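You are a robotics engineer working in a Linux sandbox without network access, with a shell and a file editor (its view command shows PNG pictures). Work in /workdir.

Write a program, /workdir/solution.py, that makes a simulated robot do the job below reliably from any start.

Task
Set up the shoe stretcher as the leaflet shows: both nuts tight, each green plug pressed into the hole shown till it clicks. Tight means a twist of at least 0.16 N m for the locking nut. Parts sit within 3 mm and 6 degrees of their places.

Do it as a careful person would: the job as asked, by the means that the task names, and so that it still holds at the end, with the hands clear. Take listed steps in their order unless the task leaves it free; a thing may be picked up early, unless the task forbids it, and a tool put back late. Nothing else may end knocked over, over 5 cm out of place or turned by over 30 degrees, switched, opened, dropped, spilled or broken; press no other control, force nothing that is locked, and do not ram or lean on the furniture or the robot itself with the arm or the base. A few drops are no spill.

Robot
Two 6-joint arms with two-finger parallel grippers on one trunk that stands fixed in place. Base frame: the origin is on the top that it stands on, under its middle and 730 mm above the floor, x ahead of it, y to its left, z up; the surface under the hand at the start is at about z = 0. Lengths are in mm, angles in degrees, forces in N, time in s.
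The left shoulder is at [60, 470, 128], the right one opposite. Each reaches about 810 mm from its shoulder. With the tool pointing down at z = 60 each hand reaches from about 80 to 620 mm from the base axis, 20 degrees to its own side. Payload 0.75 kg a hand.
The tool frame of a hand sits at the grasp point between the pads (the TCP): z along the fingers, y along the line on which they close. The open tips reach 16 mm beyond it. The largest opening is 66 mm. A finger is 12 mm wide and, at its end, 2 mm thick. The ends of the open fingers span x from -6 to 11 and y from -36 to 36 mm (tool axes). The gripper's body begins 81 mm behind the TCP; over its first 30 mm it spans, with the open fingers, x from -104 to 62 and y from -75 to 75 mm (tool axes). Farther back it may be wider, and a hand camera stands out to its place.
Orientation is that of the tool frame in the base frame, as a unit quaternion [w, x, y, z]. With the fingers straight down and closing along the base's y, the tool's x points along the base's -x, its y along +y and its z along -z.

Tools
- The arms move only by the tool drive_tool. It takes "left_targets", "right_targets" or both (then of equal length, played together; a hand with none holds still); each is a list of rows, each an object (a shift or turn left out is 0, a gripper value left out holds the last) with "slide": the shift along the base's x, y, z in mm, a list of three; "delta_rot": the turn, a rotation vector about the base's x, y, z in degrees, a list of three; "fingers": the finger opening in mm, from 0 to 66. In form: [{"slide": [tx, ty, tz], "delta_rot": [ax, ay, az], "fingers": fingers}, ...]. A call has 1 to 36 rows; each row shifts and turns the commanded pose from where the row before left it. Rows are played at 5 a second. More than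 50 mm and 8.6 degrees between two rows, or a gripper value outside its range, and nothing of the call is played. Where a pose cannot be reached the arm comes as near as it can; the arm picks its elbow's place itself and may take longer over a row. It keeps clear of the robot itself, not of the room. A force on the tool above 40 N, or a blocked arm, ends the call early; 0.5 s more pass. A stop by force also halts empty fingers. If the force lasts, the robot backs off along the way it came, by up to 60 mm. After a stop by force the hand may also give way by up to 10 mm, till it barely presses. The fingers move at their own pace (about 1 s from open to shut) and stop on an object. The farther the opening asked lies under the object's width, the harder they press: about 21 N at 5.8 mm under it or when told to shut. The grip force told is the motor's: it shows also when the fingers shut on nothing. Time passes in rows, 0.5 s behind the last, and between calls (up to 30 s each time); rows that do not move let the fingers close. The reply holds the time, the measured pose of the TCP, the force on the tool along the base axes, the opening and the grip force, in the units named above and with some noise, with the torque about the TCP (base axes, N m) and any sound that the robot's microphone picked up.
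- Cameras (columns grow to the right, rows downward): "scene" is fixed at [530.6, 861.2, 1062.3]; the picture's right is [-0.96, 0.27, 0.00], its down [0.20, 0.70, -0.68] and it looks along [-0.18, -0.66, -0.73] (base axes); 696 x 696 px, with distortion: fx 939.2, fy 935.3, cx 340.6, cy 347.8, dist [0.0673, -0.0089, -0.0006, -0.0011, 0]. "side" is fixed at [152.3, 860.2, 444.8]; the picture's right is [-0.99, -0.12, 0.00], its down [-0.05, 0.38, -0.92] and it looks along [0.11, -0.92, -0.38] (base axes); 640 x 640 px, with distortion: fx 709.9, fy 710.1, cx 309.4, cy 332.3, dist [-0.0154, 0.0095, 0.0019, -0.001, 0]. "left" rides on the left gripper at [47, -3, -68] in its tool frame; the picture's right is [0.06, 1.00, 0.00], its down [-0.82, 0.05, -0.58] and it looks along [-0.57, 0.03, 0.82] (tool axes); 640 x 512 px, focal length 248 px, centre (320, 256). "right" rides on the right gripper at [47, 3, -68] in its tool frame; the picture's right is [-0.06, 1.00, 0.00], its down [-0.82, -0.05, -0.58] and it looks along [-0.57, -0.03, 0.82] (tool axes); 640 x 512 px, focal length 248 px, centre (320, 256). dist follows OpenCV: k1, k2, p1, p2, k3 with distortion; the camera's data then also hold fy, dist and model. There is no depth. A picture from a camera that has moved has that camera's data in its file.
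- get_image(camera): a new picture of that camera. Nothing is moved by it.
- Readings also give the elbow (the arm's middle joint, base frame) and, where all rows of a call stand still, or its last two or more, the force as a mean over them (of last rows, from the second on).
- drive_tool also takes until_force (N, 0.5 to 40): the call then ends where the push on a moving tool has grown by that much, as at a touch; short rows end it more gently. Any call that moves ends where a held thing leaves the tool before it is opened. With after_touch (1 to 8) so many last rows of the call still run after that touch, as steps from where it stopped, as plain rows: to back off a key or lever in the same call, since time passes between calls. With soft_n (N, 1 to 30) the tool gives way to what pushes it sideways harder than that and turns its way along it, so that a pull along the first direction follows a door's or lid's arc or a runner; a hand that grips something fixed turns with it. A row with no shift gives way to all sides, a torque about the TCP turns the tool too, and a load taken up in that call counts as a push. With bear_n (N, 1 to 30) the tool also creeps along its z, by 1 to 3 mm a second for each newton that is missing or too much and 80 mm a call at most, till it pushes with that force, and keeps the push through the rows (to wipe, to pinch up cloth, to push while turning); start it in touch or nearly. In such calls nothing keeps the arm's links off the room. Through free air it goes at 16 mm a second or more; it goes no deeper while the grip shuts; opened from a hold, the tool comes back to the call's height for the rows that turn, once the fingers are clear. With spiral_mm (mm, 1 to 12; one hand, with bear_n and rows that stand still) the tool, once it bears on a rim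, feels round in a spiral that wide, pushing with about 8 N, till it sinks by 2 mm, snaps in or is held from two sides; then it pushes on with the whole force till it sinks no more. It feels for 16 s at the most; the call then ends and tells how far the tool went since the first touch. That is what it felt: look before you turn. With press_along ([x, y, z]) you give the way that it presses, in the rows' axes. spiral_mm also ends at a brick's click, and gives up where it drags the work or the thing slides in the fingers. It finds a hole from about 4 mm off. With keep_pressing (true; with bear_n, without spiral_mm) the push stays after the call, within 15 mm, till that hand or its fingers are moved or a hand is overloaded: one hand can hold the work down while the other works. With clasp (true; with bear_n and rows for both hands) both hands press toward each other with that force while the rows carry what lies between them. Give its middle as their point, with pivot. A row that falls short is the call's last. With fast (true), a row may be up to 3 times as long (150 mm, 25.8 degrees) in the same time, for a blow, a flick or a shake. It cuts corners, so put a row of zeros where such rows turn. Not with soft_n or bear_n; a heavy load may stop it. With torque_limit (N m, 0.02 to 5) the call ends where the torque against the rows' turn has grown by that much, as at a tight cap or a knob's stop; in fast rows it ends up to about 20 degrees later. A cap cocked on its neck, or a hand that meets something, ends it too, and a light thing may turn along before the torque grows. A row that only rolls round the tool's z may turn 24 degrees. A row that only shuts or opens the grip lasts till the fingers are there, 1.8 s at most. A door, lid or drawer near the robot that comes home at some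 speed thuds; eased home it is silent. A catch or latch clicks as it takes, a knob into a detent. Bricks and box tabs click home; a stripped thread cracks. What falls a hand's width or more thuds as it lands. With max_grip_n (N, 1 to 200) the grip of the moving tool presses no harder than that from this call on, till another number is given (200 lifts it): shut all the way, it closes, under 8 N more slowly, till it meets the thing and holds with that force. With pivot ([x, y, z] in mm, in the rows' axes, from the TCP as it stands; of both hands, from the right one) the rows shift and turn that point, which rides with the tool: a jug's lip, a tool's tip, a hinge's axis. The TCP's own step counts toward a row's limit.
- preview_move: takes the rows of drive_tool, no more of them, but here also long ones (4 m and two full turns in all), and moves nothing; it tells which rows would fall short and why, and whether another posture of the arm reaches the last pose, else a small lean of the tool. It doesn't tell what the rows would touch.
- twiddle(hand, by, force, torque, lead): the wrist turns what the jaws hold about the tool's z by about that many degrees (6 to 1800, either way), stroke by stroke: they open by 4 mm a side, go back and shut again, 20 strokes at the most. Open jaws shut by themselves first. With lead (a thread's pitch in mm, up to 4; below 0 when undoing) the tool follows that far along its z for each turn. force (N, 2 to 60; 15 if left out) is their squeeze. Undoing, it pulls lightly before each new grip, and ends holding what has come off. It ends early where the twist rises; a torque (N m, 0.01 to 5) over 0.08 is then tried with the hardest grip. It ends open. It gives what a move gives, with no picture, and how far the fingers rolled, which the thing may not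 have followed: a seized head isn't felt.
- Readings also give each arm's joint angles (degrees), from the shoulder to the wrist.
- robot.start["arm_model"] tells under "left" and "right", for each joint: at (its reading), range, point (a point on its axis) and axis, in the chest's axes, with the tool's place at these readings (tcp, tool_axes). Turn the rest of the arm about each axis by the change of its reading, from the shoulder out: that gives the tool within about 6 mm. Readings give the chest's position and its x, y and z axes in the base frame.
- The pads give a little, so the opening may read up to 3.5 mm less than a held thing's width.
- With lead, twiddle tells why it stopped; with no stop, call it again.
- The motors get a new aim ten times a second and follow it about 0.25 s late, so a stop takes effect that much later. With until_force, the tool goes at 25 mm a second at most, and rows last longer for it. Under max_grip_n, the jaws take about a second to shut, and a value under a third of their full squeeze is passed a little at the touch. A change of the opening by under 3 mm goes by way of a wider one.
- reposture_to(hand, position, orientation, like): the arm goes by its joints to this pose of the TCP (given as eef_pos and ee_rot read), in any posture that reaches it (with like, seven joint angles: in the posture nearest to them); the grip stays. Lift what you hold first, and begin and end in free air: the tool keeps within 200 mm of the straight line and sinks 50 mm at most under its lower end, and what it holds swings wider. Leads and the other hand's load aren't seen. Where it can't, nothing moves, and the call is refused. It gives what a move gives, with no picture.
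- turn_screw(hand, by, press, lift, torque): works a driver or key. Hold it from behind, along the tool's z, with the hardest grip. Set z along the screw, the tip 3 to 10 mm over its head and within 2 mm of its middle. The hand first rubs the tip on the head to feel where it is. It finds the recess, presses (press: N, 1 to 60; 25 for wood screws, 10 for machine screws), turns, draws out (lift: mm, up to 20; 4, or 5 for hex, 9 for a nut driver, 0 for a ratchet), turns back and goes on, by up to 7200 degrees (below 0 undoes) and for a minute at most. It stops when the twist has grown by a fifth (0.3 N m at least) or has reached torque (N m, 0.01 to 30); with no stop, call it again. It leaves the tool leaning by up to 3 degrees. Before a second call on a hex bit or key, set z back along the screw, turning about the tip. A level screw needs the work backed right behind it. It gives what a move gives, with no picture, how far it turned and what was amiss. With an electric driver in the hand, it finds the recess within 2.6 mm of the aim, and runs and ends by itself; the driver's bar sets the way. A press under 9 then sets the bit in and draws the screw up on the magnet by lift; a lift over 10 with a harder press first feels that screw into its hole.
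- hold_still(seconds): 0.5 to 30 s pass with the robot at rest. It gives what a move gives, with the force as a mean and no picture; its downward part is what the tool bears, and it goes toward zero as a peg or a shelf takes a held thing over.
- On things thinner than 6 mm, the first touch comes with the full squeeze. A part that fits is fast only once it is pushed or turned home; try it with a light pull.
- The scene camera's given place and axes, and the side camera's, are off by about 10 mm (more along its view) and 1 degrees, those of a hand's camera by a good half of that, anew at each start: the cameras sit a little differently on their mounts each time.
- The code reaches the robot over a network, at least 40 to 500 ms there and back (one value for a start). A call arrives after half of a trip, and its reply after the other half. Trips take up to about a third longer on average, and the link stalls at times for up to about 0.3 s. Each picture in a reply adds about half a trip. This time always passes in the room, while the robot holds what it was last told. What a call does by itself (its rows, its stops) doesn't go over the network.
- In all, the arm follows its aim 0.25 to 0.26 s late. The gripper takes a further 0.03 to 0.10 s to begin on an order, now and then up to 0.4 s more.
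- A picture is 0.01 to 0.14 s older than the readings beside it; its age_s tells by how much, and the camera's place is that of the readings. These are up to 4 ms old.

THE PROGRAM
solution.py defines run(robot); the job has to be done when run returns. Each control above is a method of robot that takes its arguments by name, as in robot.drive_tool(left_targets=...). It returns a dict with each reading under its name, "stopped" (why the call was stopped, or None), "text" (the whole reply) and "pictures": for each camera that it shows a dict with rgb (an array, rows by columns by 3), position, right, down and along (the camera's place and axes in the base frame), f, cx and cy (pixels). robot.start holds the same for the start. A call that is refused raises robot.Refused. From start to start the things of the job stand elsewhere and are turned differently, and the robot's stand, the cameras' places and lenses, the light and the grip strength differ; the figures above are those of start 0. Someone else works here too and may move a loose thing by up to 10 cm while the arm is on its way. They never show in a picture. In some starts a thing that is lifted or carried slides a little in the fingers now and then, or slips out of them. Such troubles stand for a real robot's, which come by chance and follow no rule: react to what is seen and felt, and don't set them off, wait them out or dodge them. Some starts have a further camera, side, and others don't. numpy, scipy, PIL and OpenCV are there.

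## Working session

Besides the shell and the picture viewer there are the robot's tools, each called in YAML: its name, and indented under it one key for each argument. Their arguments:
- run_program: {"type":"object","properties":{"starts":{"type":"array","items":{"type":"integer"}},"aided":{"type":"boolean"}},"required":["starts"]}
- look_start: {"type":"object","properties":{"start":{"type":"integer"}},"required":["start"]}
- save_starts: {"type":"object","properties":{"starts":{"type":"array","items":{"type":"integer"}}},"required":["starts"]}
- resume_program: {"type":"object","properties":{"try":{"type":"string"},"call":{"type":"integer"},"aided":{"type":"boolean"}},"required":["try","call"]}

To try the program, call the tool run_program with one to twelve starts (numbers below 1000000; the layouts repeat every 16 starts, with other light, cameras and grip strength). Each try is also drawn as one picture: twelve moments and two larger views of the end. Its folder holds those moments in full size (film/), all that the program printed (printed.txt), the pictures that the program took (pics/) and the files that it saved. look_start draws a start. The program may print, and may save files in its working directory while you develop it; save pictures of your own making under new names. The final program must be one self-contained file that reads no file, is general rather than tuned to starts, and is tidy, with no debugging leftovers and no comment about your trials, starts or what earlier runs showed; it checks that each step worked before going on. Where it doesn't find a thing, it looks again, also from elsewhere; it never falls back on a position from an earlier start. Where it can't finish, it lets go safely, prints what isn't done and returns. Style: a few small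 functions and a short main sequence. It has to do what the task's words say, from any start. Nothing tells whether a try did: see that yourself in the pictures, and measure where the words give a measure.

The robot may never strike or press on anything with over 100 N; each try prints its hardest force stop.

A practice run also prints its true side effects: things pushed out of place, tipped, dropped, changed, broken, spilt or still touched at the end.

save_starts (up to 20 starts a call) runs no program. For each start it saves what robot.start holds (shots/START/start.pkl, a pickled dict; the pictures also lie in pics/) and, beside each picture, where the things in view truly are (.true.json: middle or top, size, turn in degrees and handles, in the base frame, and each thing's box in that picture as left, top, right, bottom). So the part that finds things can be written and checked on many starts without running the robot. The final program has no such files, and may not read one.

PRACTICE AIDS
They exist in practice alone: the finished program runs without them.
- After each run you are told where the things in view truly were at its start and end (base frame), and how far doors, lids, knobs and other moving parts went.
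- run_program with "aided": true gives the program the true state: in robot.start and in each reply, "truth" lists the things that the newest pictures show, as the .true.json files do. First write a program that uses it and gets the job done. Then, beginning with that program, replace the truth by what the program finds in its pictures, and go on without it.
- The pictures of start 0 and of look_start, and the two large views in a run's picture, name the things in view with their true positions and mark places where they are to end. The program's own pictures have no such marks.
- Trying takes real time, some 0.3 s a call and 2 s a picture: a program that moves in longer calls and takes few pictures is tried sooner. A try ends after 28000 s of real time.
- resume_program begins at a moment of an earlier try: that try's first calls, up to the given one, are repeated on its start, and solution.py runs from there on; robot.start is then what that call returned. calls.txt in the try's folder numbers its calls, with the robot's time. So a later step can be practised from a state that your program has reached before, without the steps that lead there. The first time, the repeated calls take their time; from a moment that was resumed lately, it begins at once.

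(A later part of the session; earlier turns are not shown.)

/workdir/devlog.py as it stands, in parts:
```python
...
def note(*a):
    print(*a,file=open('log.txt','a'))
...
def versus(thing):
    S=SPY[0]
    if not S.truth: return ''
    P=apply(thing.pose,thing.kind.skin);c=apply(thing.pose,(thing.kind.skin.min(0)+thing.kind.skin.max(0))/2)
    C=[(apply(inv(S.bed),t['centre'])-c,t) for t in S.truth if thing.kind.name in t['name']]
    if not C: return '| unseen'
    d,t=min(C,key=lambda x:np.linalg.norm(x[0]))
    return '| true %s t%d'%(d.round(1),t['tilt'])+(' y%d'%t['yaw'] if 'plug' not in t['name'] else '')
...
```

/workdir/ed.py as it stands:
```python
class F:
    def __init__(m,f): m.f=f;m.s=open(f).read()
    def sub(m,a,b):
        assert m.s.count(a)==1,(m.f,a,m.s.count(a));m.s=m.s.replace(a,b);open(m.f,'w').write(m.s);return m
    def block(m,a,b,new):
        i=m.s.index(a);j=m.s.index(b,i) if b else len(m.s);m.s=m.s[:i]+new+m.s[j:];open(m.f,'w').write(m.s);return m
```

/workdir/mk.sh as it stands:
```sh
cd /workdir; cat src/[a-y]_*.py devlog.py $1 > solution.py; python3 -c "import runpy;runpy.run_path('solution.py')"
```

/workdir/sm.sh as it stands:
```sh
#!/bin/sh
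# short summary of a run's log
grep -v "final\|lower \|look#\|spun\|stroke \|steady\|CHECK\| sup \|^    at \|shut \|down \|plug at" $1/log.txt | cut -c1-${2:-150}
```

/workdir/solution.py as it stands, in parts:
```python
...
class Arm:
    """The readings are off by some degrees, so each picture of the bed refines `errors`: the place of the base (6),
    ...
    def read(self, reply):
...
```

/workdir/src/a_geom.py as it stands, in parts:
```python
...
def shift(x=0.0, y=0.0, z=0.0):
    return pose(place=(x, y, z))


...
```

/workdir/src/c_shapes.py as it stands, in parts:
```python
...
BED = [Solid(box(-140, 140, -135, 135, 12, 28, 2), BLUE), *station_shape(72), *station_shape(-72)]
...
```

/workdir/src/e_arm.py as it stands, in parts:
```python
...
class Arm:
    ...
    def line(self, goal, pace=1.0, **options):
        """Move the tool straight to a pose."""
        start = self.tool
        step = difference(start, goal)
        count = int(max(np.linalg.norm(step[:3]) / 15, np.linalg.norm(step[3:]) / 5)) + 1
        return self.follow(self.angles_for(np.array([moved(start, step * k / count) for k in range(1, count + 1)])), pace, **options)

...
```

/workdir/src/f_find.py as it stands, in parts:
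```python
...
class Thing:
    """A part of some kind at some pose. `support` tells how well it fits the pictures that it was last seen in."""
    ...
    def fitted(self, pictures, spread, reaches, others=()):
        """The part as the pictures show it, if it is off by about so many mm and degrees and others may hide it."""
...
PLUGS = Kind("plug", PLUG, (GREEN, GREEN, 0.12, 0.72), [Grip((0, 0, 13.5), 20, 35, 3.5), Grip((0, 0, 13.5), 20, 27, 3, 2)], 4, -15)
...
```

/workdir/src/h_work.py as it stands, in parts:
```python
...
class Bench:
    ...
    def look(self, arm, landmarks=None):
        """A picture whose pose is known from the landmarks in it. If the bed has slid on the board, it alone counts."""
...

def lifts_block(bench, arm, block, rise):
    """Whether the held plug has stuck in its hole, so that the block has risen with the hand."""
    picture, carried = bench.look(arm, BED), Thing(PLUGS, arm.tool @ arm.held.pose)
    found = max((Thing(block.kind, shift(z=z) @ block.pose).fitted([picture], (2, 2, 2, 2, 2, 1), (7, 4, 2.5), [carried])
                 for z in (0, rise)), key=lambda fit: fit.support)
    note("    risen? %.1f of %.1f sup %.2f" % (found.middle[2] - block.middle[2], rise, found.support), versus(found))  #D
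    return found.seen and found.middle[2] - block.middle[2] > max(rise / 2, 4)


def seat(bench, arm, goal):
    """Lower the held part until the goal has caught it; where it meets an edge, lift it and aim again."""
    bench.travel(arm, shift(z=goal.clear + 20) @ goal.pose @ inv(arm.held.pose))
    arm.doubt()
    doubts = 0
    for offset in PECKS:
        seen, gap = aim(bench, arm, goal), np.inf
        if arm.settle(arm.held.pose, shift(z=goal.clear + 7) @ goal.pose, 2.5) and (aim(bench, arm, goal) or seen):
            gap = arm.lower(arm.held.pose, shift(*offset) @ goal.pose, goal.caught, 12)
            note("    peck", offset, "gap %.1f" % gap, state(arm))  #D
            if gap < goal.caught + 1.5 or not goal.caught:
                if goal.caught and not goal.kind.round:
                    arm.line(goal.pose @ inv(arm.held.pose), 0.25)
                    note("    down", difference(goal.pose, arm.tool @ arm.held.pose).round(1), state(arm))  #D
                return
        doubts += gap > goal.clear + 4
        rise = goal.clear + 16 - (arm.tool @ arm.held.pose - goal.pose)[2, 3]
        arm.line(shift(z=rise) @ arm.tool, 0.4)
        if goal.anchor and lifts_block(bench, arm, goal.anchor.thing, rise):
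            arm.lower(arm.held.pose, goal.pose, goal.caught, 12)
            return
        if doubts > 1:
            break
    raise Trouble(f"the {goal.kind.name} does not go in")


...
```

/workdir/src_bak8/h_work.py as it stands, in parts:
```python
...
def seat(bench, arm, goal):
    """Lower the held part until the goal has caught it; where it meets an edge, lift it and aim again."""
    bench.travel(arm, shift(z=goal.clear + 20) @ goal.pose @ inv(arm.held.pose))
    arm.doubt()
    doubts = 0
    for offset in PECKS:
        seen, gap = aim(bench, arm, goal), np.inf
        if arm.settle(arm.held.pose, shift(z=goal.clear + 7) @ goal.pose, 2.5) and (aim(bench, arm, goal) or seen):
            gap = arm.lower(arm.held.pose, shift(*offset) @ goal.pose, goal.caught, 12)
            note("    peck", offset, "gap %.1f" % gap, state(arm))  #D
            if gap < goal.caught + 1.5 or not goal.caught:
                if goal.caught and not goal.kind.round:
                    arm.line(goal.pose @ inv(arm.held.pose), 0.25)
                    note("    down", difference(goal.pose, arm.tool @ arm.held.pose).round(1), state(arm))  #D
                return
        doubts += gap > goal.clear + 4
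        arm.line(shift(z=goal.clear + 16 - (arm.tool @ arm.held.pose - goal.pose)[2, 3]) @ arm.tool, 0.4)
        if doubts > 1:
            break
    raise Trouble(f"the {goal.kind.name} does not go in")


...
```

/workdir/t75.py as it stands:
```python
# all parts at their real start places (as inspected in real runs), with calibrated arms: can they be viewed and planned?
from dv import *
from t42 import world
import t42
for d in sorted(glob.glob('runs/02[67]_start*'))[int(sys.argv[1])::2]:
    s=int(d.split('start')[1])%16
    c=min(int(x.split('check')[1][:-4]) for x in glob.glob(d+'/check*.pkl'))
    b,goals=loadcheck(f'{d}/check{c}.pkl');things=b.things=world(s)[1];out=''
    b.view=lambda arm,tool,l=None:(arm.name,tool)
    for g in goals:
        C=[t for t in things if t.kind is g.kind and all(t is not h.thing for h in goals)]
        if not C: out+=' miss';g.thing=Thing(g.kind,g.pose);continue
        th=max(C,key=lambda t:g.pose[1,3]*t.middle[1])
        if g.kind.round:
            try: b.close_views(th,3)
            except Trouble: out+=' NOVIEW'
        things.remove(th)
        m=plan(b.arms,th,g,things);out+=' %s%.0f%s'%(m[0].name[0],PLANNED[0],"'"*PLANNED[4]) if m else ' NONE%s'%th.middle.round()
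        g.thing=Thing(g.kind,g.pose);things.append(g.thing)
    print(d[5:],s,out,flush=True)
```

```bash
cd /workdir && python3 - <<'EOF'
from ed import F
f=F('src/h_work.py')
f.block('def lifts_block(','def seat(','''def lifts_block(bench, arm, block):
    """Whether the held plug has stuck in its hole, so that the block has risen with the hand."""
    picture, carried = bench.look(arm, BED), Thing(PLUGS, arm.tool @ arm.held.pose)
    found = max((Thing(block.kind, shift(z=z) @ block.pose).fitted([picture], (2, 2, 3, 4, 4, 2), (12, 7, 4, 2.5), [carried])
                 for z in (0, 8, 16)), key=lambda fit: fit.support)
    note("    risen? %.1f sup %.2f" % (found.middle[2] - block.middle[2], found.support), versus(found))  #D
    return found.support > 0.45 and found.middle[2] - block.middle[2] > 4.5


''')
f.sub("if gap < goal.caught + 1.5 or not goal.caught:","if gap < goal.caught + 1.5 or not goal.caught or goal.anchor and arm.clicked:")
f.sub('''        rise = goal.clear + 16 - (arm.tool @ arm.held.pose - goal.pose)[2, 3]
        arm.line(shift(z=rise) @ arm.tool, 0.4)
        if goal.anchor and lifts_block(bench, arm, goal.anchor.thing, rise):
''','''        arm.line(shift(z=goal.clear + 16 - (arm.tool @ arm.held.pose - goal.pose)[2, 3]) @ arm.tool, 0.4)
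        if goal.anchor and lifts_block(bench, arm, goal.anchor.thing):
''')
EOF
(timeout 550 python3 t42.py 11 8 > o0.txt & timeout 550 python3 t42.py 12 14 > o1.txt; wait); cat o0.txt o1.txt | cut -c1-260
```

```text
0 17s  l3 r0 r25' l3 l0 l1 r0 r1 r0 r1 l1 l1
1 26s  l3 r0 r0 l2 l0 l1 r0 r1 r14 [plug [-301. -283.   10.]] r1 l1 l38
2 7s  l1 r0 r1 l1 l0 l1 r0 r1 r0 r1 l1 l1
3 19s  l3 r0 r0 l2 l0 l1 r0 r1 r13 r1 l1 l1
4 16s  l8 r0 r0 r2 l3 l1 r0 r1 r0 r1 l1 r0
5 32s  l3 r0 r14 l2 l0 l1 r0 r1 r27 r1 l2 l1
6 7s  l1 r1 r1 l1 l0 l1 r0 r1 r1 r2 l1 l1
7 7s  l3 r0 r2 l5 l0 l1 r0 r1 r0 r1 l1 r0
8 7s  l3 r0 r0 l2 l0 l1 [toe [-274.   32.   26.]] r0 r1 r1 r1 l1 r0
9 19s  l1 r0 r1 l1 l0 [toe [ 66. 219.  38.]] l1 r0 r1 r20 r1 l1 l1
10 7s  l3 r0 r0 l2 l0 l1 r0 r1 r0 r1 l1 r0
11 19s  l3 r0 r0 l2 l0 l1 r0 r1 r0 r10 l1 r0
12 18s  l3 r0 r0 l27 l0 l1 r0 r1 r1 r1 l1 l1
13 16s  l8 r0 r0 l5 l3 l1 r0 r1 r1 r1 l1 r0
14 25s  l3 r0 r0 l2 r0 l1 r0 r1 r27 r1 l1 r0
15 28s  l1 r0 r1 l1 l0 l1 r0 r3 r0 r1 l27 l1
{'heel': (96, array([ 0, 83, 13])), 'locking nut': (96, array([ 0, 95,  1])), 'toe': (192, array([  2, 179,  11])), 'plug': (192, array([  1, 182,   9]))}
0 19s  l3 r0 r25' l3 l0 l1 r0 r1 r0 r1 l1 l1
1 29s  l3 r0 r0 l2 l0 l1 r0 r1 r14 r1 l1 l38
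2 7s  l1 r0 r1 l1 l0 l1 r0 r1 r0 r1 l1 l1
3 19s  l3 r0 r0 l2 l0 l1 r0 r1 r13 r1 l1 l1
4 13s  l8 r0 r0 r2 l3 l1 r0 r1 r0 r1 l1 r0
5 28s  l3 r0 r14 l2 l0 l1 r0 r1 r27 r1 l2 l1
6 8s  l1 r1 r1 l1 l0 l1 r0 r1 r1 r2 l1 l1
7 8s  l3 r0 r2 l5 l0 l1 r0 r1 r0 r1 l1 r0
8 8s  l3 r0 r0 l2 l0 l1 r0 r1 r1 r1 l1 r0
9 20s  l1 r0 r1 l1 l0 l1 r0 r1 r20 r1 l1 l1
10 8s  l3 r0 r0 l2 l0 l1 r0 r1 r0 r1 l1 r0
11 20s  l3 r0 r0 l2 l0 l1 r0 r1 r0 r10 l1 r0
12 19s  l3 r0 r0 l27 l0 l1 r0 r1 r1 r1 l1 l1
13 17s  l8 r0 r0 l5 l3 l1 r0 r1 r1 r1 l1 r0
14 26s  l3 r0 r0 l2 r0 [toe [-269.  108.   26.]] l1 r0 r1 r27 r1 l1 r0
15 25s  l1 r0 r1 l1 l0 l1 r0 r3 r0 r1 l27 l1
{'heel': (96, array([ 0, 87,  9])), 'locking nut': (96, array([ 0, 96])), 'toe': (192, array([  1, 182,   9])), 'plug': (192, array([  0, 187,   5]))}
```

```bash
cd /workdir && sh mk.sh exp.py && python3 -c "import ast;ast.parse(open('solution.py').read())" && tail -2 solution.py
```

```text
    achieve(bench,goals[:UNTIL]);review(bench,goals[:UNTIL]);achieve(bench,goals[:UNTIL]);stand_clear(bench)
CAP=3000
```

run_program:
  starts: [96,97,98,99,100,101,103,107,109,111,119,121]
  aided: true

```text
start 96: the program ran to its end; ended at 1016 s after 586 calls; force stops 0; side effects: none; picture: runs/028_start96/film.png
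truly, at the start (base frame, mm): long pale toe block middle [380.0, 133.0, 38.0], turned -90.0 degrees; short pale toe block middle [390.0, 212.0, 38.0], turned -90.0 degrees; pale heel block middle [412.0, 300.0, 32.0], turned -90.0 degrees; long dark toe block middle [139.0, -234.0, 33.0], turned -82.0 degrees; short dark toe block middle [390.0, -322.0, 38.0], turned -90.0 degrees; dark heel block middle [412.0, -410.0, 32.0], turned -90.0 degrees; bunion plug middle [482.0, 210.0, 23.0], turned 95.0 degrees; bunion plug middle [165.0, 186.0, 11.0], turned 116.0 degrees; locking nut middle [180.0, 142.0, 8.0], turned -101.0 degrees; bunion plug middle [491.0, -334.0, 23.0], turned 74.0 degrees; bunion plug middle [415.0, -243.0, 23.0], turned 70.0 degrees; locking nut middle [516.0, -414.0, 14.0], turned 66.0 degrees; shoe stretcher bed middle [350.0, -55.0, 53.0], turned -90.0 degrees; cream work board middle [350.0, -55.0, 12.0], turned -90.0 degrees; shoe stretcher leaflet middle [628.0, -26.0, 133.0], turned -92.0 degrees
truly, at the end (base frame, mm): long pale toe block middle [380.0, 134.0, 38.0], turned -90.0 degrees; short pale toe block middle [390.0, 212.0, 38.0], turned -90.0 degrees; pale heel block middle [446.0, 16.0, 60.0], turned -90.0 degrees; long dark toe block middle [138.0, -234.0, 33.0], turned -82.0 degrees; short dark toe block middle [390.0, -322.0, 38.0], turned -90.0 degrees; dark heel block middle [447.0, -128.0, 60.0], turned -90.0 degrees; bunion plug middle [482.0, 210.0, 23.0], turned 95.0 degrees; locking nut middle [374.0, 95.0, 20.0], turned -130.0 degrees; bunion plug middle [491.0, -334.0, 23.0], turned 74.0 degrees; bunion plug middle [415.0, -243.0, 23.0], turned 70.0 degrees; locking nut middle [444.0, -127.0, 88.0],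 turned -145.0 degrees
Giving up: the locking nut cannot be fitted
Not done: locking nut, long pale toe block, short pale toe block, long dark toe block, short dark toe block, plug, plug, plug, plug

start 97: the program ran to its end; ended at 1694 s after 1226 calls; force stops 0; side effects: none; picture: runs/028_start97/film.png
truly, at the start (base frame, mm): long pale toe block middle [380.0, 133.0, 38.0], turned -90.0 degrees; short pale toe block middle [390.0, 212.0, 38.0], turned -90.0 degrees; pale heel block middle [412.0, 300.0, 32.0], turned -90.0 degrees; long dark toe block middle [380.0, -243.0, 38.0], turned -90.0 degrees; short dark toe block middle [406.0, -321.0, 38.0], turned 88.0 degrees; dark heel block middle [412.0, -410.0, 32.0], turned -90.0 degrees; bunion plug middle [496.0, 262.0, 23.0], turned -49.0 degrees; bunion plug middle [524.0, 148.0, 12.0], turned -30.0 degrees; locking nut middle [259.0, 131.0, 20.0], turned 84.0 degrees; bunion plug middle [272.0, -235.0, 23.0], turned -123.0 degrees; bunion plug middle [131.0, -284.0, 10.0], turned -90.0 degrees; locking nut middle [279.0, -445.0, 20.0], turned -78.0 degrees; shoe stretcher bed middle [350.0, -55.0, 53.0], turned -90.0 degrees; cream work board middle [350.0, -55.0, 12.0], turned -90.0 degrees; shoe stretcher leaflet middle [630.0, -55.0, 133.0], turned -90.0 degrees
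truly, at the end (base frame, mm): long pale toe block middle [291.0, -11.0, 66.0], turned -90.0 degrees; short pale toe block middle [301.0, 44.0, 66.0], turned -90.0 degrees; pale heel block middle [448.0, 17.0, 60.0], turned -90.0 degrees; long dark toe block middle [291.0, -100.0, 66.0], turned -90.0 degrees; short dark toe block middle [301.0, -154.0, 66.0], turned -90.0 degrees; dark heel block middle [448.0, -127.0, 60.0], turned -90.0 degrees; bunion plug middle [276.0, 42.0, 73.0], turned -48.0 degrees; bunion plug middle [318.0, -8.0, 84.0], turned 177.0 degrees; locking nut middle [446.0, 17.0, 88.0], turned -148.0 degrees; bunion plug middle [276.0, -102.0, 76.0], turned -138.0 degrees; bunion plug middle [318.0, -151.0, 82.0], turned 11.0 degrees; locking nut middle [446.0, -127.0, 88.0], turned -141.0 degrees
The shoe stretcher is set up.

start 98: the program ran to its end; ended at 1300 s after 896 calls; force stops 0; side effects: none; picture: runs/028_start98/film.png
truly, at the start (base frame, mm): long pale toe block middle [380.0, 183.0, 38.0], turned -90.0 degrees; short pale toe block middle [390.0, 262.0, 38.0], turned -90.0 degrees; pale heel block middle [412.0, 350.0, 32.0], turned -90.0 degrees; long dark toe block middle [380.0, -193.0, 38.0], turned -90.0 degrees; short dark toe block middle [390.0, -272.0, 38.0], turned -90.0 degrees; dark heel block middle [412.0, -360.0, 32.0], turned -90.0 degrees; bunion plug middle [148.0, 259.0, 11.0], turned 152.0 degrees; bunion plug middle [154.0, 77.0, 11.0], turned 34.0 degrees; locking nut middle [208.0, 224.0, 20.0], turned 4.0 degrees; bunion plug middle [238.0, -347.0, 23.0], turned 122.0 degrees; bunion plug middle [293.0, -350.0, 23.0], turned 70.0 degrees; locking nut middle [142.0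, -192.0, 8.0], turned -130.0 degrees; shoe stretcher bed middle [350.0, -5.0, 53.0], turned -90.0 degrees; cream work board middle [350.0, -5.0, 12.0], turned -90.0 degrees; shoe stretcher leaflet middle [620.0, 90.0, 133.0], turned -90.0 degrees
truly, at the end (base frame, mm): long pale toe block middle [290.0, 40.0, 66.0], turned -90.0 degrees; short pale toe block middle [300.0, 94.0, 66.0], turned -90.0 degrees; pale heel block middle [446.0, 67.0, 60.0], turned -90.0 degrees; long dark toe block middle [290.0, -49.0, 66.0], turned -90.0 degrees; short dark toe block middle [300.0, -104.0, 66.0], turned -90.0 degrees; dark heel block middle [447.0, -78.0, 60.0], turned -90.0 degrees; bunion plug middle [275.0, 91.0, 73.0], turned -134.0 degrees; bunion plug middle [317.0, 42.0, 84.0], turned 123.0 degrees; locking nut middle [445.0, 67.0, 88.0], turned -86.0 degrees; bunion plug middle [275.0, -52.0, 76.0], turned 90.0 degrees; bunion plug middle [317.0, -102.0, 82.0], turned 69.0 degrees; locking nut middle [445.0, -77.0, 88.0], turned 158.0 degrees
The shoe stretcher is set up.

start 99: the program ran to its end; ended at 1363 s after 956 calls; force stops 0; side effects: none; picture: runs/028_start99/film.png
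truly, at the start (base frame, mm): long pale toe block middle [381.0, 134.0, 38.0], turned -90.0 degrees; short pale toe block middle [153.0, 129.0, 33.0], turned -88.0 degrees; pale heel block middle [412.0, 301.0, 32.0], turned -90.0 degrees; long dark toe block middle [424.0, -247.0, 38.0], turned -114.0 degrees; short dark toe block middle [160.0, -310.0, 26.0], turned 176.0 degrees; dark heel block middle [414.0, -406.0, 32.0], turned -90.0 degrees; bunion plug middle [257.0, 155.0, 23.0], turned -118.0 degrees; bunion plug middle [503.0, 290.0, 23.0], turned 88.0 degrees; locking nut middle [310.0, 301.0, 20.0], turned -90.0 degrees; bunion plug middle [460.0, -542.0, 10.0], turned 11.0 degrees; bunion plug middle [376.0, -316.0, 23.0], turned -167.0 degrees; locking nut middle [297.0, -382.0, 20.0], turned -147.0 degrees; shoe stretcher bed middle [351.0, -54.0, 53.0], turned -90.0 degrees; cream work board middle [351.0, -54.0, 12.0], turned -90.0 degrees; shoe stretcher leaflet middle [619.0, -44.0, 133.0], turned -90.0 degrees
truly, at the end (base frame, mm): long pale toe block middle [290.0, -9.0, 66.0], turned -90.0 degrees; short pale toe block middle [301.0, 46.0, 66.0], turned -90.0 degrees; pale heel block middle [447.0, 19.0, 60.0], turned -89.0 degrees; long dark toe block middle [291.0, -97.0, 66.0], turned -90.0 degrees; short dark toe block middle [301.0, -153.0, 66.0], turned -90.0 degrees; dark heel block middle [448.0, -125.0, 60.0], turned -90.0 degrees; bunion plug middle [317.0, -6.0, 84.0], turned -72.0 degrees; bunion plug middle [276.0, 43.0, 73.0], turned 88.0 degrees; locking nut middle [446.0, 19.0, 88.0], turned 88.0 degrees; bunion plug middle [318.0, -150.0, 82.0], turned -123.0 degrees; bunion plug middle [276.0, -100.0, 76.0],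 turned 150.0 degrees; locking nut middle [446.0, -125.0, 88.0], turned -146.0 degrees
The shoe stretcher is set up.

start 100: the program ran to its end; ended at 428 s after 122 calls; force stops 0; side effects: none; picture: runs/028_start100/film.png
truly, at the start (base frame, mm): long pale toe block middle [380.0, 83.0, 38.0], turned -90.0 degrees; short pale toe block middle [390.0, 162.0, 38.0], turned -90.0 degrees; pale heel block middle [412.0, 250.0, 32.0], turned -90.0 degrees; long dark toe block middle [445.0, -282.0, 38.0], turned -86.0 degrees; short dark toe block middle [141.0, -245.0, 26.0], turned -154.0 degrees; dark heel block middle [412.0, -460.0, 32.0], turned -90.0 degrees; bunion plug middle [204.0, 145.0, 23.0], turned -4.0 degrees; bunion plug middle [144.0, 15.0, 11.0], turned -150.0 degrees; locking nut middle [248.0, 88.0, 20.0], turned 142.0 degrees; bunion plug middle [329.0, -383.0, 23.0], turned -169.0 degrees; bunion plug middle [280.0, -318.0, 23.0], turned 3.0 degrees; locking nut middle [271.0, -452.0, 20.0], turned 28.0 degrees; shoe stretcher bed middle [350.0, -105.0, 53.0], turned -90.0 degrees; cream work board middle [350.0, -105.0, 12.0], turned -90.0 degrees; shoe stretcher leaflet middle [636.0, -76.0, 133.0], turned -90.0 degrees
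truly, at the end (base frame, mm): long pale toe block middle [380.0, 83.0, 38.0], turned -90.0 degrees; short pale toe block middle [390.0, 162.0, 38.0], turned -90.0 degrees; pale heel block middle [412.0, 250.0, 32.0], turned -90.0 degrees; long dark toe block middle [445.0, -282.0, 38.0], turned -86.0 degrees; short dark toe block middle [141.0, -245.0, 26.0], turned -154.0 degrees; dark heel block middle [412.0, -460.0, 32.0], turned -90.0 degrees; bunion plug middle [204.0, 145.0, 23.0], turned -4.0 degrees; bunion plug middle [144.0, 15.0, 11.0], turned -150.0 degrees; locking nut middle [248.0, 88.0, 20.0], turned 142.0 degrees; bunion plug middle [329.0, -383.0, 23.0], turned -169.0 degrees; bunion plug middle [280.0, -318.0, 23.0], turned 3.0 degrees; locking nut middle [271.0, -452.0, 20.0], turned 28.0 degrees; shoe stretcher bed middle [350.0, -105.0, 53.0], turned -90.0 degrees
Giving up: the pale heel block cannot be fitted
Not done: pale heel block, dark heel block, locking nut, locking nut, long pale toe block, short pale toe block, long dark toe block, short dark toe block, plug, plug, plug, plug

start 101: the program ran to its end; ended at 1619 s after 1192 calls; force stops 0; side effects: none; picture: runs/028_start101/film.png
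truly, at the start (base frame, mm): long pale toe block middle [380.0, 133.0, 38.0], turned -90.0 degrees; short pale toe block middle [390.0, 212.0, 38.0], turned -90.0 degrees; pale heel block middle [412.0, 300.0, 32.0], turned -90.0 degrees; long dark toe block middle [380.0, -243.0, 38.0], turned -90.0 degrees; short dark toe block middle [390.0, -322.0, 38.0], turned -90.0 degrees; dark heel block middle [412.0, -410.0, 32.0], turned -90.0 degrees; bunion plug middle [156.0, 190.0, 11.0], turned -156.0 degrees; bunion plug middle [474.0, 348.0, 27.0], turned 129.0 degrees; locking nut middle [226.0, 136.0, 20.0], turned -28.0 degrees; bunion plug middle [429.0, -527.0, 11.0], turned -52.0 degrees; bunion plug middle [152.0, -214.0, 11.0], turned 166.0 degrees; locking nut middle [184.0, -335.0, 12.0], turned -142.0 degrees; shoe stretcher bed middle [350.0, -55.0, 53.0], turned -90.0 degrees; cream work board middle [350.0, -55.0, 12.0], turned -90.0 degrees; shoe stretcher leaflet middle [634.0, -46.0, 133.0], turned -92.0 degrees
truly, at the end (base frame, mm): long pale toe block middle [290.0, -10.0, 66.0], turned -90.0 degrees; short pale toe block middle [300.0, 45.0, 66.0], turned -90.0 degrees; pale heel block middle [447.0, 17.0, 60.0], turned -90.0 degrees; long dark toe block middle [290.0, -99.0, 66.0], turned -91.0 degrees; short dark toe block middle [300.0, -154.0, 66.0], turned -90.0 degrees; dark heel block middle [447.0, -127.0, 60.0], turned -90.0 degrees; bunion plug middle [275.0, 42.0, 73.0], turned -109.0 degrees; bunion plug middle [317.0, -8.0, 84.0], turned -5.0 degrees; locking nut middle [445.0, 17.0, 88.0], turned 155.0 degrees; bunion plug middle [317.0, -151.0, 82.0], turned 157.0 degrees; bunion plug middle [275.0, -101.0, 76.0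], turned 82.0 degrees; locking nut middle [445.0, -127.0, 88.0], turned 102.0 degrees
The shoe stretcher is set up.

start 103: the program ran to its end; ended at 1578 s after 944 calls; force stops 0; side effects: none; picture: runs/028_start103/film.png
truly, at the start (base frame, mm): long pale toe block middle [380.0, 133.0, 38.0], turned -90.0 degrees; short pale toe block middle [490.0, 209.0, 38.0], turned -112.0 degrees; pale heel block middle [412.0, 300.0, 32.0], turned -90.0 degrees; long dark toe block middle [380.0, -243.0, 38.0], turned -90.0 degrees; short dark toe block middle [390.0, -322.0, 38.0], turned -90.0 degrees; dark heel block middle [412.0, -410.0, 32.0], turned -90.0 degrees; bunion plug middle [152.0, 143.0, 11.0], turned -172.0 degrees; bunion plug middle [157.0, 91.0, 11.0], turned 8.0 degrees; locking nut middle [183.0, 187.0, 10.0], turned 100.0 degrees; bunion plug middle [159.0, -146.0, 11.0], turned 52.0 degrees; bunion plug middle [152.0, -230.0, 11.0], turned -59.0 degrees; locking nut middle [149.0, -345.0, 8.0], turned 155.0 degrees; shoe stretcher bed middle [350.0, -55.0, 53.0], turned -90.0 degrees; cream work board middle [350.0, -55.0, 12.0], turned -90.0 degrees; shoe stretcher leaflet middle [630.0, -55.0, 133.0], turned -90.0 degrees
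truly, at the end (base frame, mm): long pale toe block middle [290.0, -10.0, 66.0], turned -90.0 degrees; short pale toe block middle [300.0, 45.0, 66.0], turned -90.0 degrees; pale heel block middle [446.0, 18.0, 60.0], turned -90.0 degrees; long dark toe block middle [290.0, -98.0, 66.0], turned -90.0 degrees; short dark toe block middle [300.0, -153.0, 66.0], turned -90.0 degrees; dark heel block middle [447.0, -126.0, 60.0], turned -89.0 degrees; bunion plug middle [275.0, 42.0, 73.0], turned -126.0 degrees; bunion plug middle [317.0, -7.0, 84.0], turned -34.0 degrees; locking nut middle [445.0, 18.0, 88.0], turned 128.0 degrees; bunion plug middle [275.0, -101.0, 76.0], turned 8.0 degrees; bunion plug middle [317.0, -151.0, 82.0], turned -118.0 degrees; locking nut middle [445.0, -126.0, 88.0], turned 32.0 degrees
The shoe stretcher is set up.

start 107: the program ran to its end; ended at 1581 s after 1005 calls; force stops 0; side effects: none; picture: runs/028_start107/film.png
truly, at the start (base frame, mm): long pale toe block middle [380.0, 133.0, 38.0], turned -90.0 degrees; short pale toe block middle [154.0, -75.0, 26.0], turned -16.0 degrees; pale heel block middle [412.0, 300.0, 32.0], turned -90.0 degrees; long dark toe block middle [380.0, -243.0, 38.0], turned -90.0 degrees; short dark toe block middle [390.0, -322.0, 38.0], turned -90.0 degrees; dark heel block middle [412.0, -410.0, 32.0], turned -90.0 degrees; bunion plug middle [148.0, 116.0, 11.0], turned -89.0 degrees; bunion plug middle [258.0, 149.0, 23.0], turned 119.0 degrees; locking nut middle [155.0, 47.0, 8.0], turned -3.0 degrees; bunion plug middle [243.0, -423.0, 23.0], turned 20.0 degrees; bunion plug middle [129.0, -289.0, 9.0], turned -128.0 degrees; locking nut middle [333.0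, -376.0, 20.0], turned 92.0 degrees; shoe stretcher bed middle [350.0, -55.0, 53.0], turned -90.0 degrees; cream work board middle [350.0, -55.0, 12.0], turned -90.0 degrees; shoe stretcher leaflet middle [638.0, -47.0, 133.0], turned -91.0 degrees
truly, at the end (base frame, mm): long pale toe block middle [289.0, -11.0, 66.0], turned -90.0 degrees; short pale toe block middle [300.0, 45.0, 66.0], turned -89.0 degrees; pale heel block middle [447.0, 17.0, 60.0], turned -93.0 degrees; long dark toe block middle [290.0, -99.0, 66.0], turned -90.0 degrees; short dark toe block middle [300.0, -154.0, 66.0], turned -90.0 degrees; dark heel block middle [447.0, -127.0, 60.0], turned -90.0 degrees; bunion plug middle [316.0, -8.0, 84.0], turned -135.0 degrees; bunion plug middle [275.0, 42.0, 73.0], turned 163.0 degrees; locking nut middle [445.0, 17.0, 88.0], turned -142.0 degrees; bunion plug middle [317.0, -151.0, 82.0], turned 24.0 degrees; bunion plug middle [275.0, -102.0, 76.0], turned -62.0 degrees; locking nut middle [445.0, -127.0, 88.0], turned 99.0 degrees
The shoe stretcher is set up.

start 109: the program ran to its end; ended at 1355 s after 895 calls; force stops 0; side effects: none; picture: runs/028_start109/film.png
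truly, at the start (base frame, mm): long pale toe block middle [380.0, 83.0, 38.0], turned -90.0 degrees; short pale toe block middle [390.0, 162.0, 38.0], turned -90.0 degrees; pale heel block middle [412.0, 250.0, 32.0], turned -90.0 degrees; long dark toe block middle [413.0, -290.0, 38.0], turned -96.0 degrees; short dark toe block middle [390.0, -372.0, 38.0], turned -90.0 degrees; dark heel block middle [412.0, -460.0, 32.0], turned -90.0 degrees; bunion plug middle [206.0, 57.0, 23.0], turned 13.0 degrees; bunion plug middle [157.0, 145.0, 11.0], turned -14.0 degrees; locking nut middle [310.0, 250.0, 20.0], turned -90.0 degrees; bunion plug middle [287.0, -538.0, 11.0], turned -40.0 degrees; bunion plug middle [157.0, -183.0, 11.0], turned 23.0 degrees; locking nut middle [207.0, -475.0, 20.0], turned 149.0 degrees; shoe stretcher bed middle [350.0, -105.0, 53.0], turned -90.0 degrees; cream work board middle [350.0, -105.0, 12.0], turned -90.0 degrees
truly, at the end (base frame, mm): long pale toe block middle [290.0, -61.0, 66.0], turned -90.0 degrees; short pale toe block middle [300.0, -6.0, 66.0], turned -90.0 degrees; pale heel block middle [447.0, -33.0, 60.0], turned -90.0 degrees; long dark toe block middle [290.0, -149.0, 66.0], turned -90.0 degrees; short dark toe block middle [299.0, -205.0, 66.0], turned -90.0 degrees; dark heel block middle [447.0, -177.0, 60.0], turned -89.0 degrees; bunion plug middle [317.0, -58.0, 84.0], turned -2.0 degrees; bunion plug middle [275.0, -8.0, 73.0], turned 31.0 degrees; locking nut middle [445.0, -33.0, 88.0], turned 98.0 degrees; bunion plug middle [316.0, -202.0, 82.0], turned -114.0 degrees; bunion plug middle [275.0, -152.0, 76.0], turned -23.0 degrees; locking nut middle [445.0, -177.0, 88.0], turned -88.0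 degrees; shoe stretcher bed middle [350.0, -105.0, 53.0], turned -90.0 degrees; cream work board middle [350.0, -105.0, 12.0], turned -90.0 degrees
The shoe stretcher is set up.

start 111: the program ran to its end; ended at 1799 s after 1065 calls; force stops 0; side effects: none; picture: runs/028_start111/film.png
truly, at the start (base frame, mm): long pale toe block middle [380.0, 183.0, 38.0], turned -90.0 degrees; short pale toe block middle [390.0, 262.0, 38.0], turned -90.0 degrees; pale heel block middle [412.0, 350.0, 32.0], turned -90.0 degrees; long dark toe block middle [380.0, -193.0, 38.0], turned -90.0 degrees; short dark toe block middle [175.0, -336.0, 33.0], turned -157.0 degrees; dark heel block middle [412.0, -360.0, 32.0], turned -90.0 degrees; bunion plug middle [181.0, 225.0, 11.0], turned 21.0 degrees; bunion plug middle [451.0, 456.0, 11.0], turned -121.0 degrees; locking nut middle [245.0, 165.0, 20.0], turned -103.0 degrees; bunion plug middle [184.0, -27.0, 11.0], turned 100.0 degrees; bunion plug middle [272.0, -234.0, 23.0], turned 0.0 degrees; locking nut middle [454.0, -446.0, 8.0], turned 66.0 degrees; shoe stretcher bed middle [350.0, -5.0, 53.0], turned -90.0 degrees; cream work board middle [350.0, -5.0, 12.0], turned -90.0 degrees; shoe stretcher leaflet middle [633.0, -13.0, 133.0], turned -91.0 degrees
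truly, at the end (base frame, mm): long pale toe block middle [290.0, 39.0, 66.0], turned -90.0 degrees; short pale toe block middle [300.0, 95.0, 66.0], turned -90.0 degrees; pale heel block middle [448.0, 67.0, 60.0], turned -90.0 degrees; long dark toe block middle [291.0, -49.0, 66.0], turned -89.0 degrees; short dark toe block middle [301.0, -104.0, 66.0], turned -90.0 degrees; dark heel block middle [447.0, -77.0, 60.0], turned -90.0 degrees; bunion plug middle [275.0, 92.0, 73.0], turned 21.0 degrees; bunion plug middle [317.0, 42.0, 84.0], turned -6.0 degrees; locking nut middle [445.0, 67.0, 88.0], turned 36.0 degrees; bunion plug middle [276.0, -52.0, 76.0], turned 176.0 degrees; bunion plug middle [318.0, -101.0, 83.0], turned 15.0 degrees; locking nut middle [445.0, -77.0, 88.0], turned -18.0 degrees
The shoe stretcher is set up.

start 119: the program ran to its end; ended at 1618 s after 1038 calls; force stops 0; side effects: none; picture: runs/028_start119/film.png
truly, at the start (base frame, mm): long pale toe block middle [380.0, 133.0, 38.0], turned -90.0 degrees; short pale toe block middle [490.0, 209.0, 38.0], turned -112.0 degrees; pale heel block middle [412.0, 300.0, 32.0], turned -90.0 degrees; long dark toe block middle [380.0, -243.0, 38.0], turned -90.0 degrees; short dark toe block middle [390.0, -322.0, 38.0], turned -90.0 degrees; dark heel block middle [412.0, -410.0, 32.0], turned -90.0 degrees; bunion plug middle [152.0, 143.0, 11.0], turned -172.0 degrees; bunion plug middle [157.0, 91.0, 11.0], turned 8.0 degrees; locking nut middle [183.0, 187.0, 10.0], turned 100.0 degrees; bunion plug middle [159.0, -146.0, 11.0], turned 52.0 degrees; bunion plug middle [152.0, -230.0, 11.0], turned -59.0 degrees; locking nut middle [149.0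, -345.0, 8.0], turned 155.0 degrees; shoe stretcher bed middle [350.0, -55.0, 53.0], turned -90.0 degrees; cream work board middle [350.0, -55.0, 12.0], turned -90.0 degrees; shoe stretcher leaflet middle [630.0, -55.0, 133.0], turned -90.0 degrees
truly, at the end (base frame, mm): long pale toe block middle [290.0, -9.0, 66.0], turned -90.0 degrees; short pale toe block middle [300.0, 45.0, 66.0], turned -90.0 degrees; pale heel block middle [447.0, 18.0, 60.0], turned -89.0 degrees; long dark toe block middle [290.0, -98.0, 66.0], turned -90.0 degrees; short dark toe block middle [300.0, -153.0, 66.0], turned -90.0 degrees; dark heel block middle [446.0, -126.0, 60.0], turned -90.0 degrees; bunion plug middle [275.0, 42.0, 73.0], turned -111.0 degrees; bunion plug middle [317.0, -7.0, 84.0], turned -37.0 degrees; locking nut middle [445.0, 18.0, 88.0], turned -82.0 degrees; bunion plug middle [275.0, -101.0, 76.0], turned 52.0 degrees; bunion plug middle [317.0, -151.0, 82.0], turned -88.0 degrees; locking nut middle [445.0, -126.0, 88.0], turned 38.0 degrees
The shoe stretcher is set up.

start 121: the program ran to its end; ended at 1511 s after 1238 calls; force stops 0; side effects: none; picture: runs/028_start121/film.png
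truly, at the start (base frame, mm): long pale toe block middle [399.0, 194.0, 38.0], turned 93.0 degrees; short pale toe block middle [390.0, 262.0, 38.0], turned -90.0 degrees; pale heel block middle [412.0, 350.0, 32.0], turned -90.0 degrees; long dark toe block middle [380.0, -193.0, 38.0], turned -90.0 degrees; short dark toe block middle [390.0, -272.0, 38.0], turned -90.0 degrees; dark heel block middle [412.0, -360.0, 32.0], turned -90.0 degrees; bunion plug middle [164.0, 231.0, 11.0], turned 177.0 degrees; bunion plug middle [471.0, 367.0, 23.0], turned 142.0 degrees; locking nut middle [310.0, 350.0, 20.0], turned -90.0 degrees; bunion plug middle [174.0, -52.0, 11.0], turned 172.0 degrees; bunion plug middle [294.0, -505.0, 10.0], turned 28.0 degrees; locking nut middle [258.0, -382.0, 20.0], turned 17.0 degrees; shoe stretcher bed middle [350.0, -5.0, 53.0], turned -90.0 degrees; cream work board middle [350.0, -5.0, 12.0], turned -90.0 degrees; shoe stretcher leaflet middle [617.0, -25.0, 133.0], turned -90.0 degrees
truly, at the end (base frame, mm): long pale toe block middle [290.0, 40.0, 66.0], turned -90.0 degrees; short pale toe block middle [300.0, 95.0, 66.0], turned -90.0 degrees; pale heel block middle [447.0, 67.0, 60.0], turned -90.0 degrees; long dark toe block middle [290.0, -49.0, 66.0], turned -90.0 degrees; short dark toe block middle [299.0, -104.0, 66.0], turned -90.0 degrees; dark heel block middle [446.0, -76.0, 60.0], turned -90.0 degrees; bunion plug middle [317.0, 42.0, 84.0], turned -109.0 degrees; bunion plug middle [275.0, 92.0, 73.0], turned 142.0 degrees; locking nut middle [444.0, 68.0, 88.0], turned -85.0 degrees; bunion plug middle [275.0, -51.0, 76.0], turned 156.0 degrees; bunion plug middle [316.0, -101.0, 82.0], turned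 -39.0 degrees; locking nut middle [444.0, -76.0, 88.0], turned 163.0 degrees
The shoe stretcher is set up.
```

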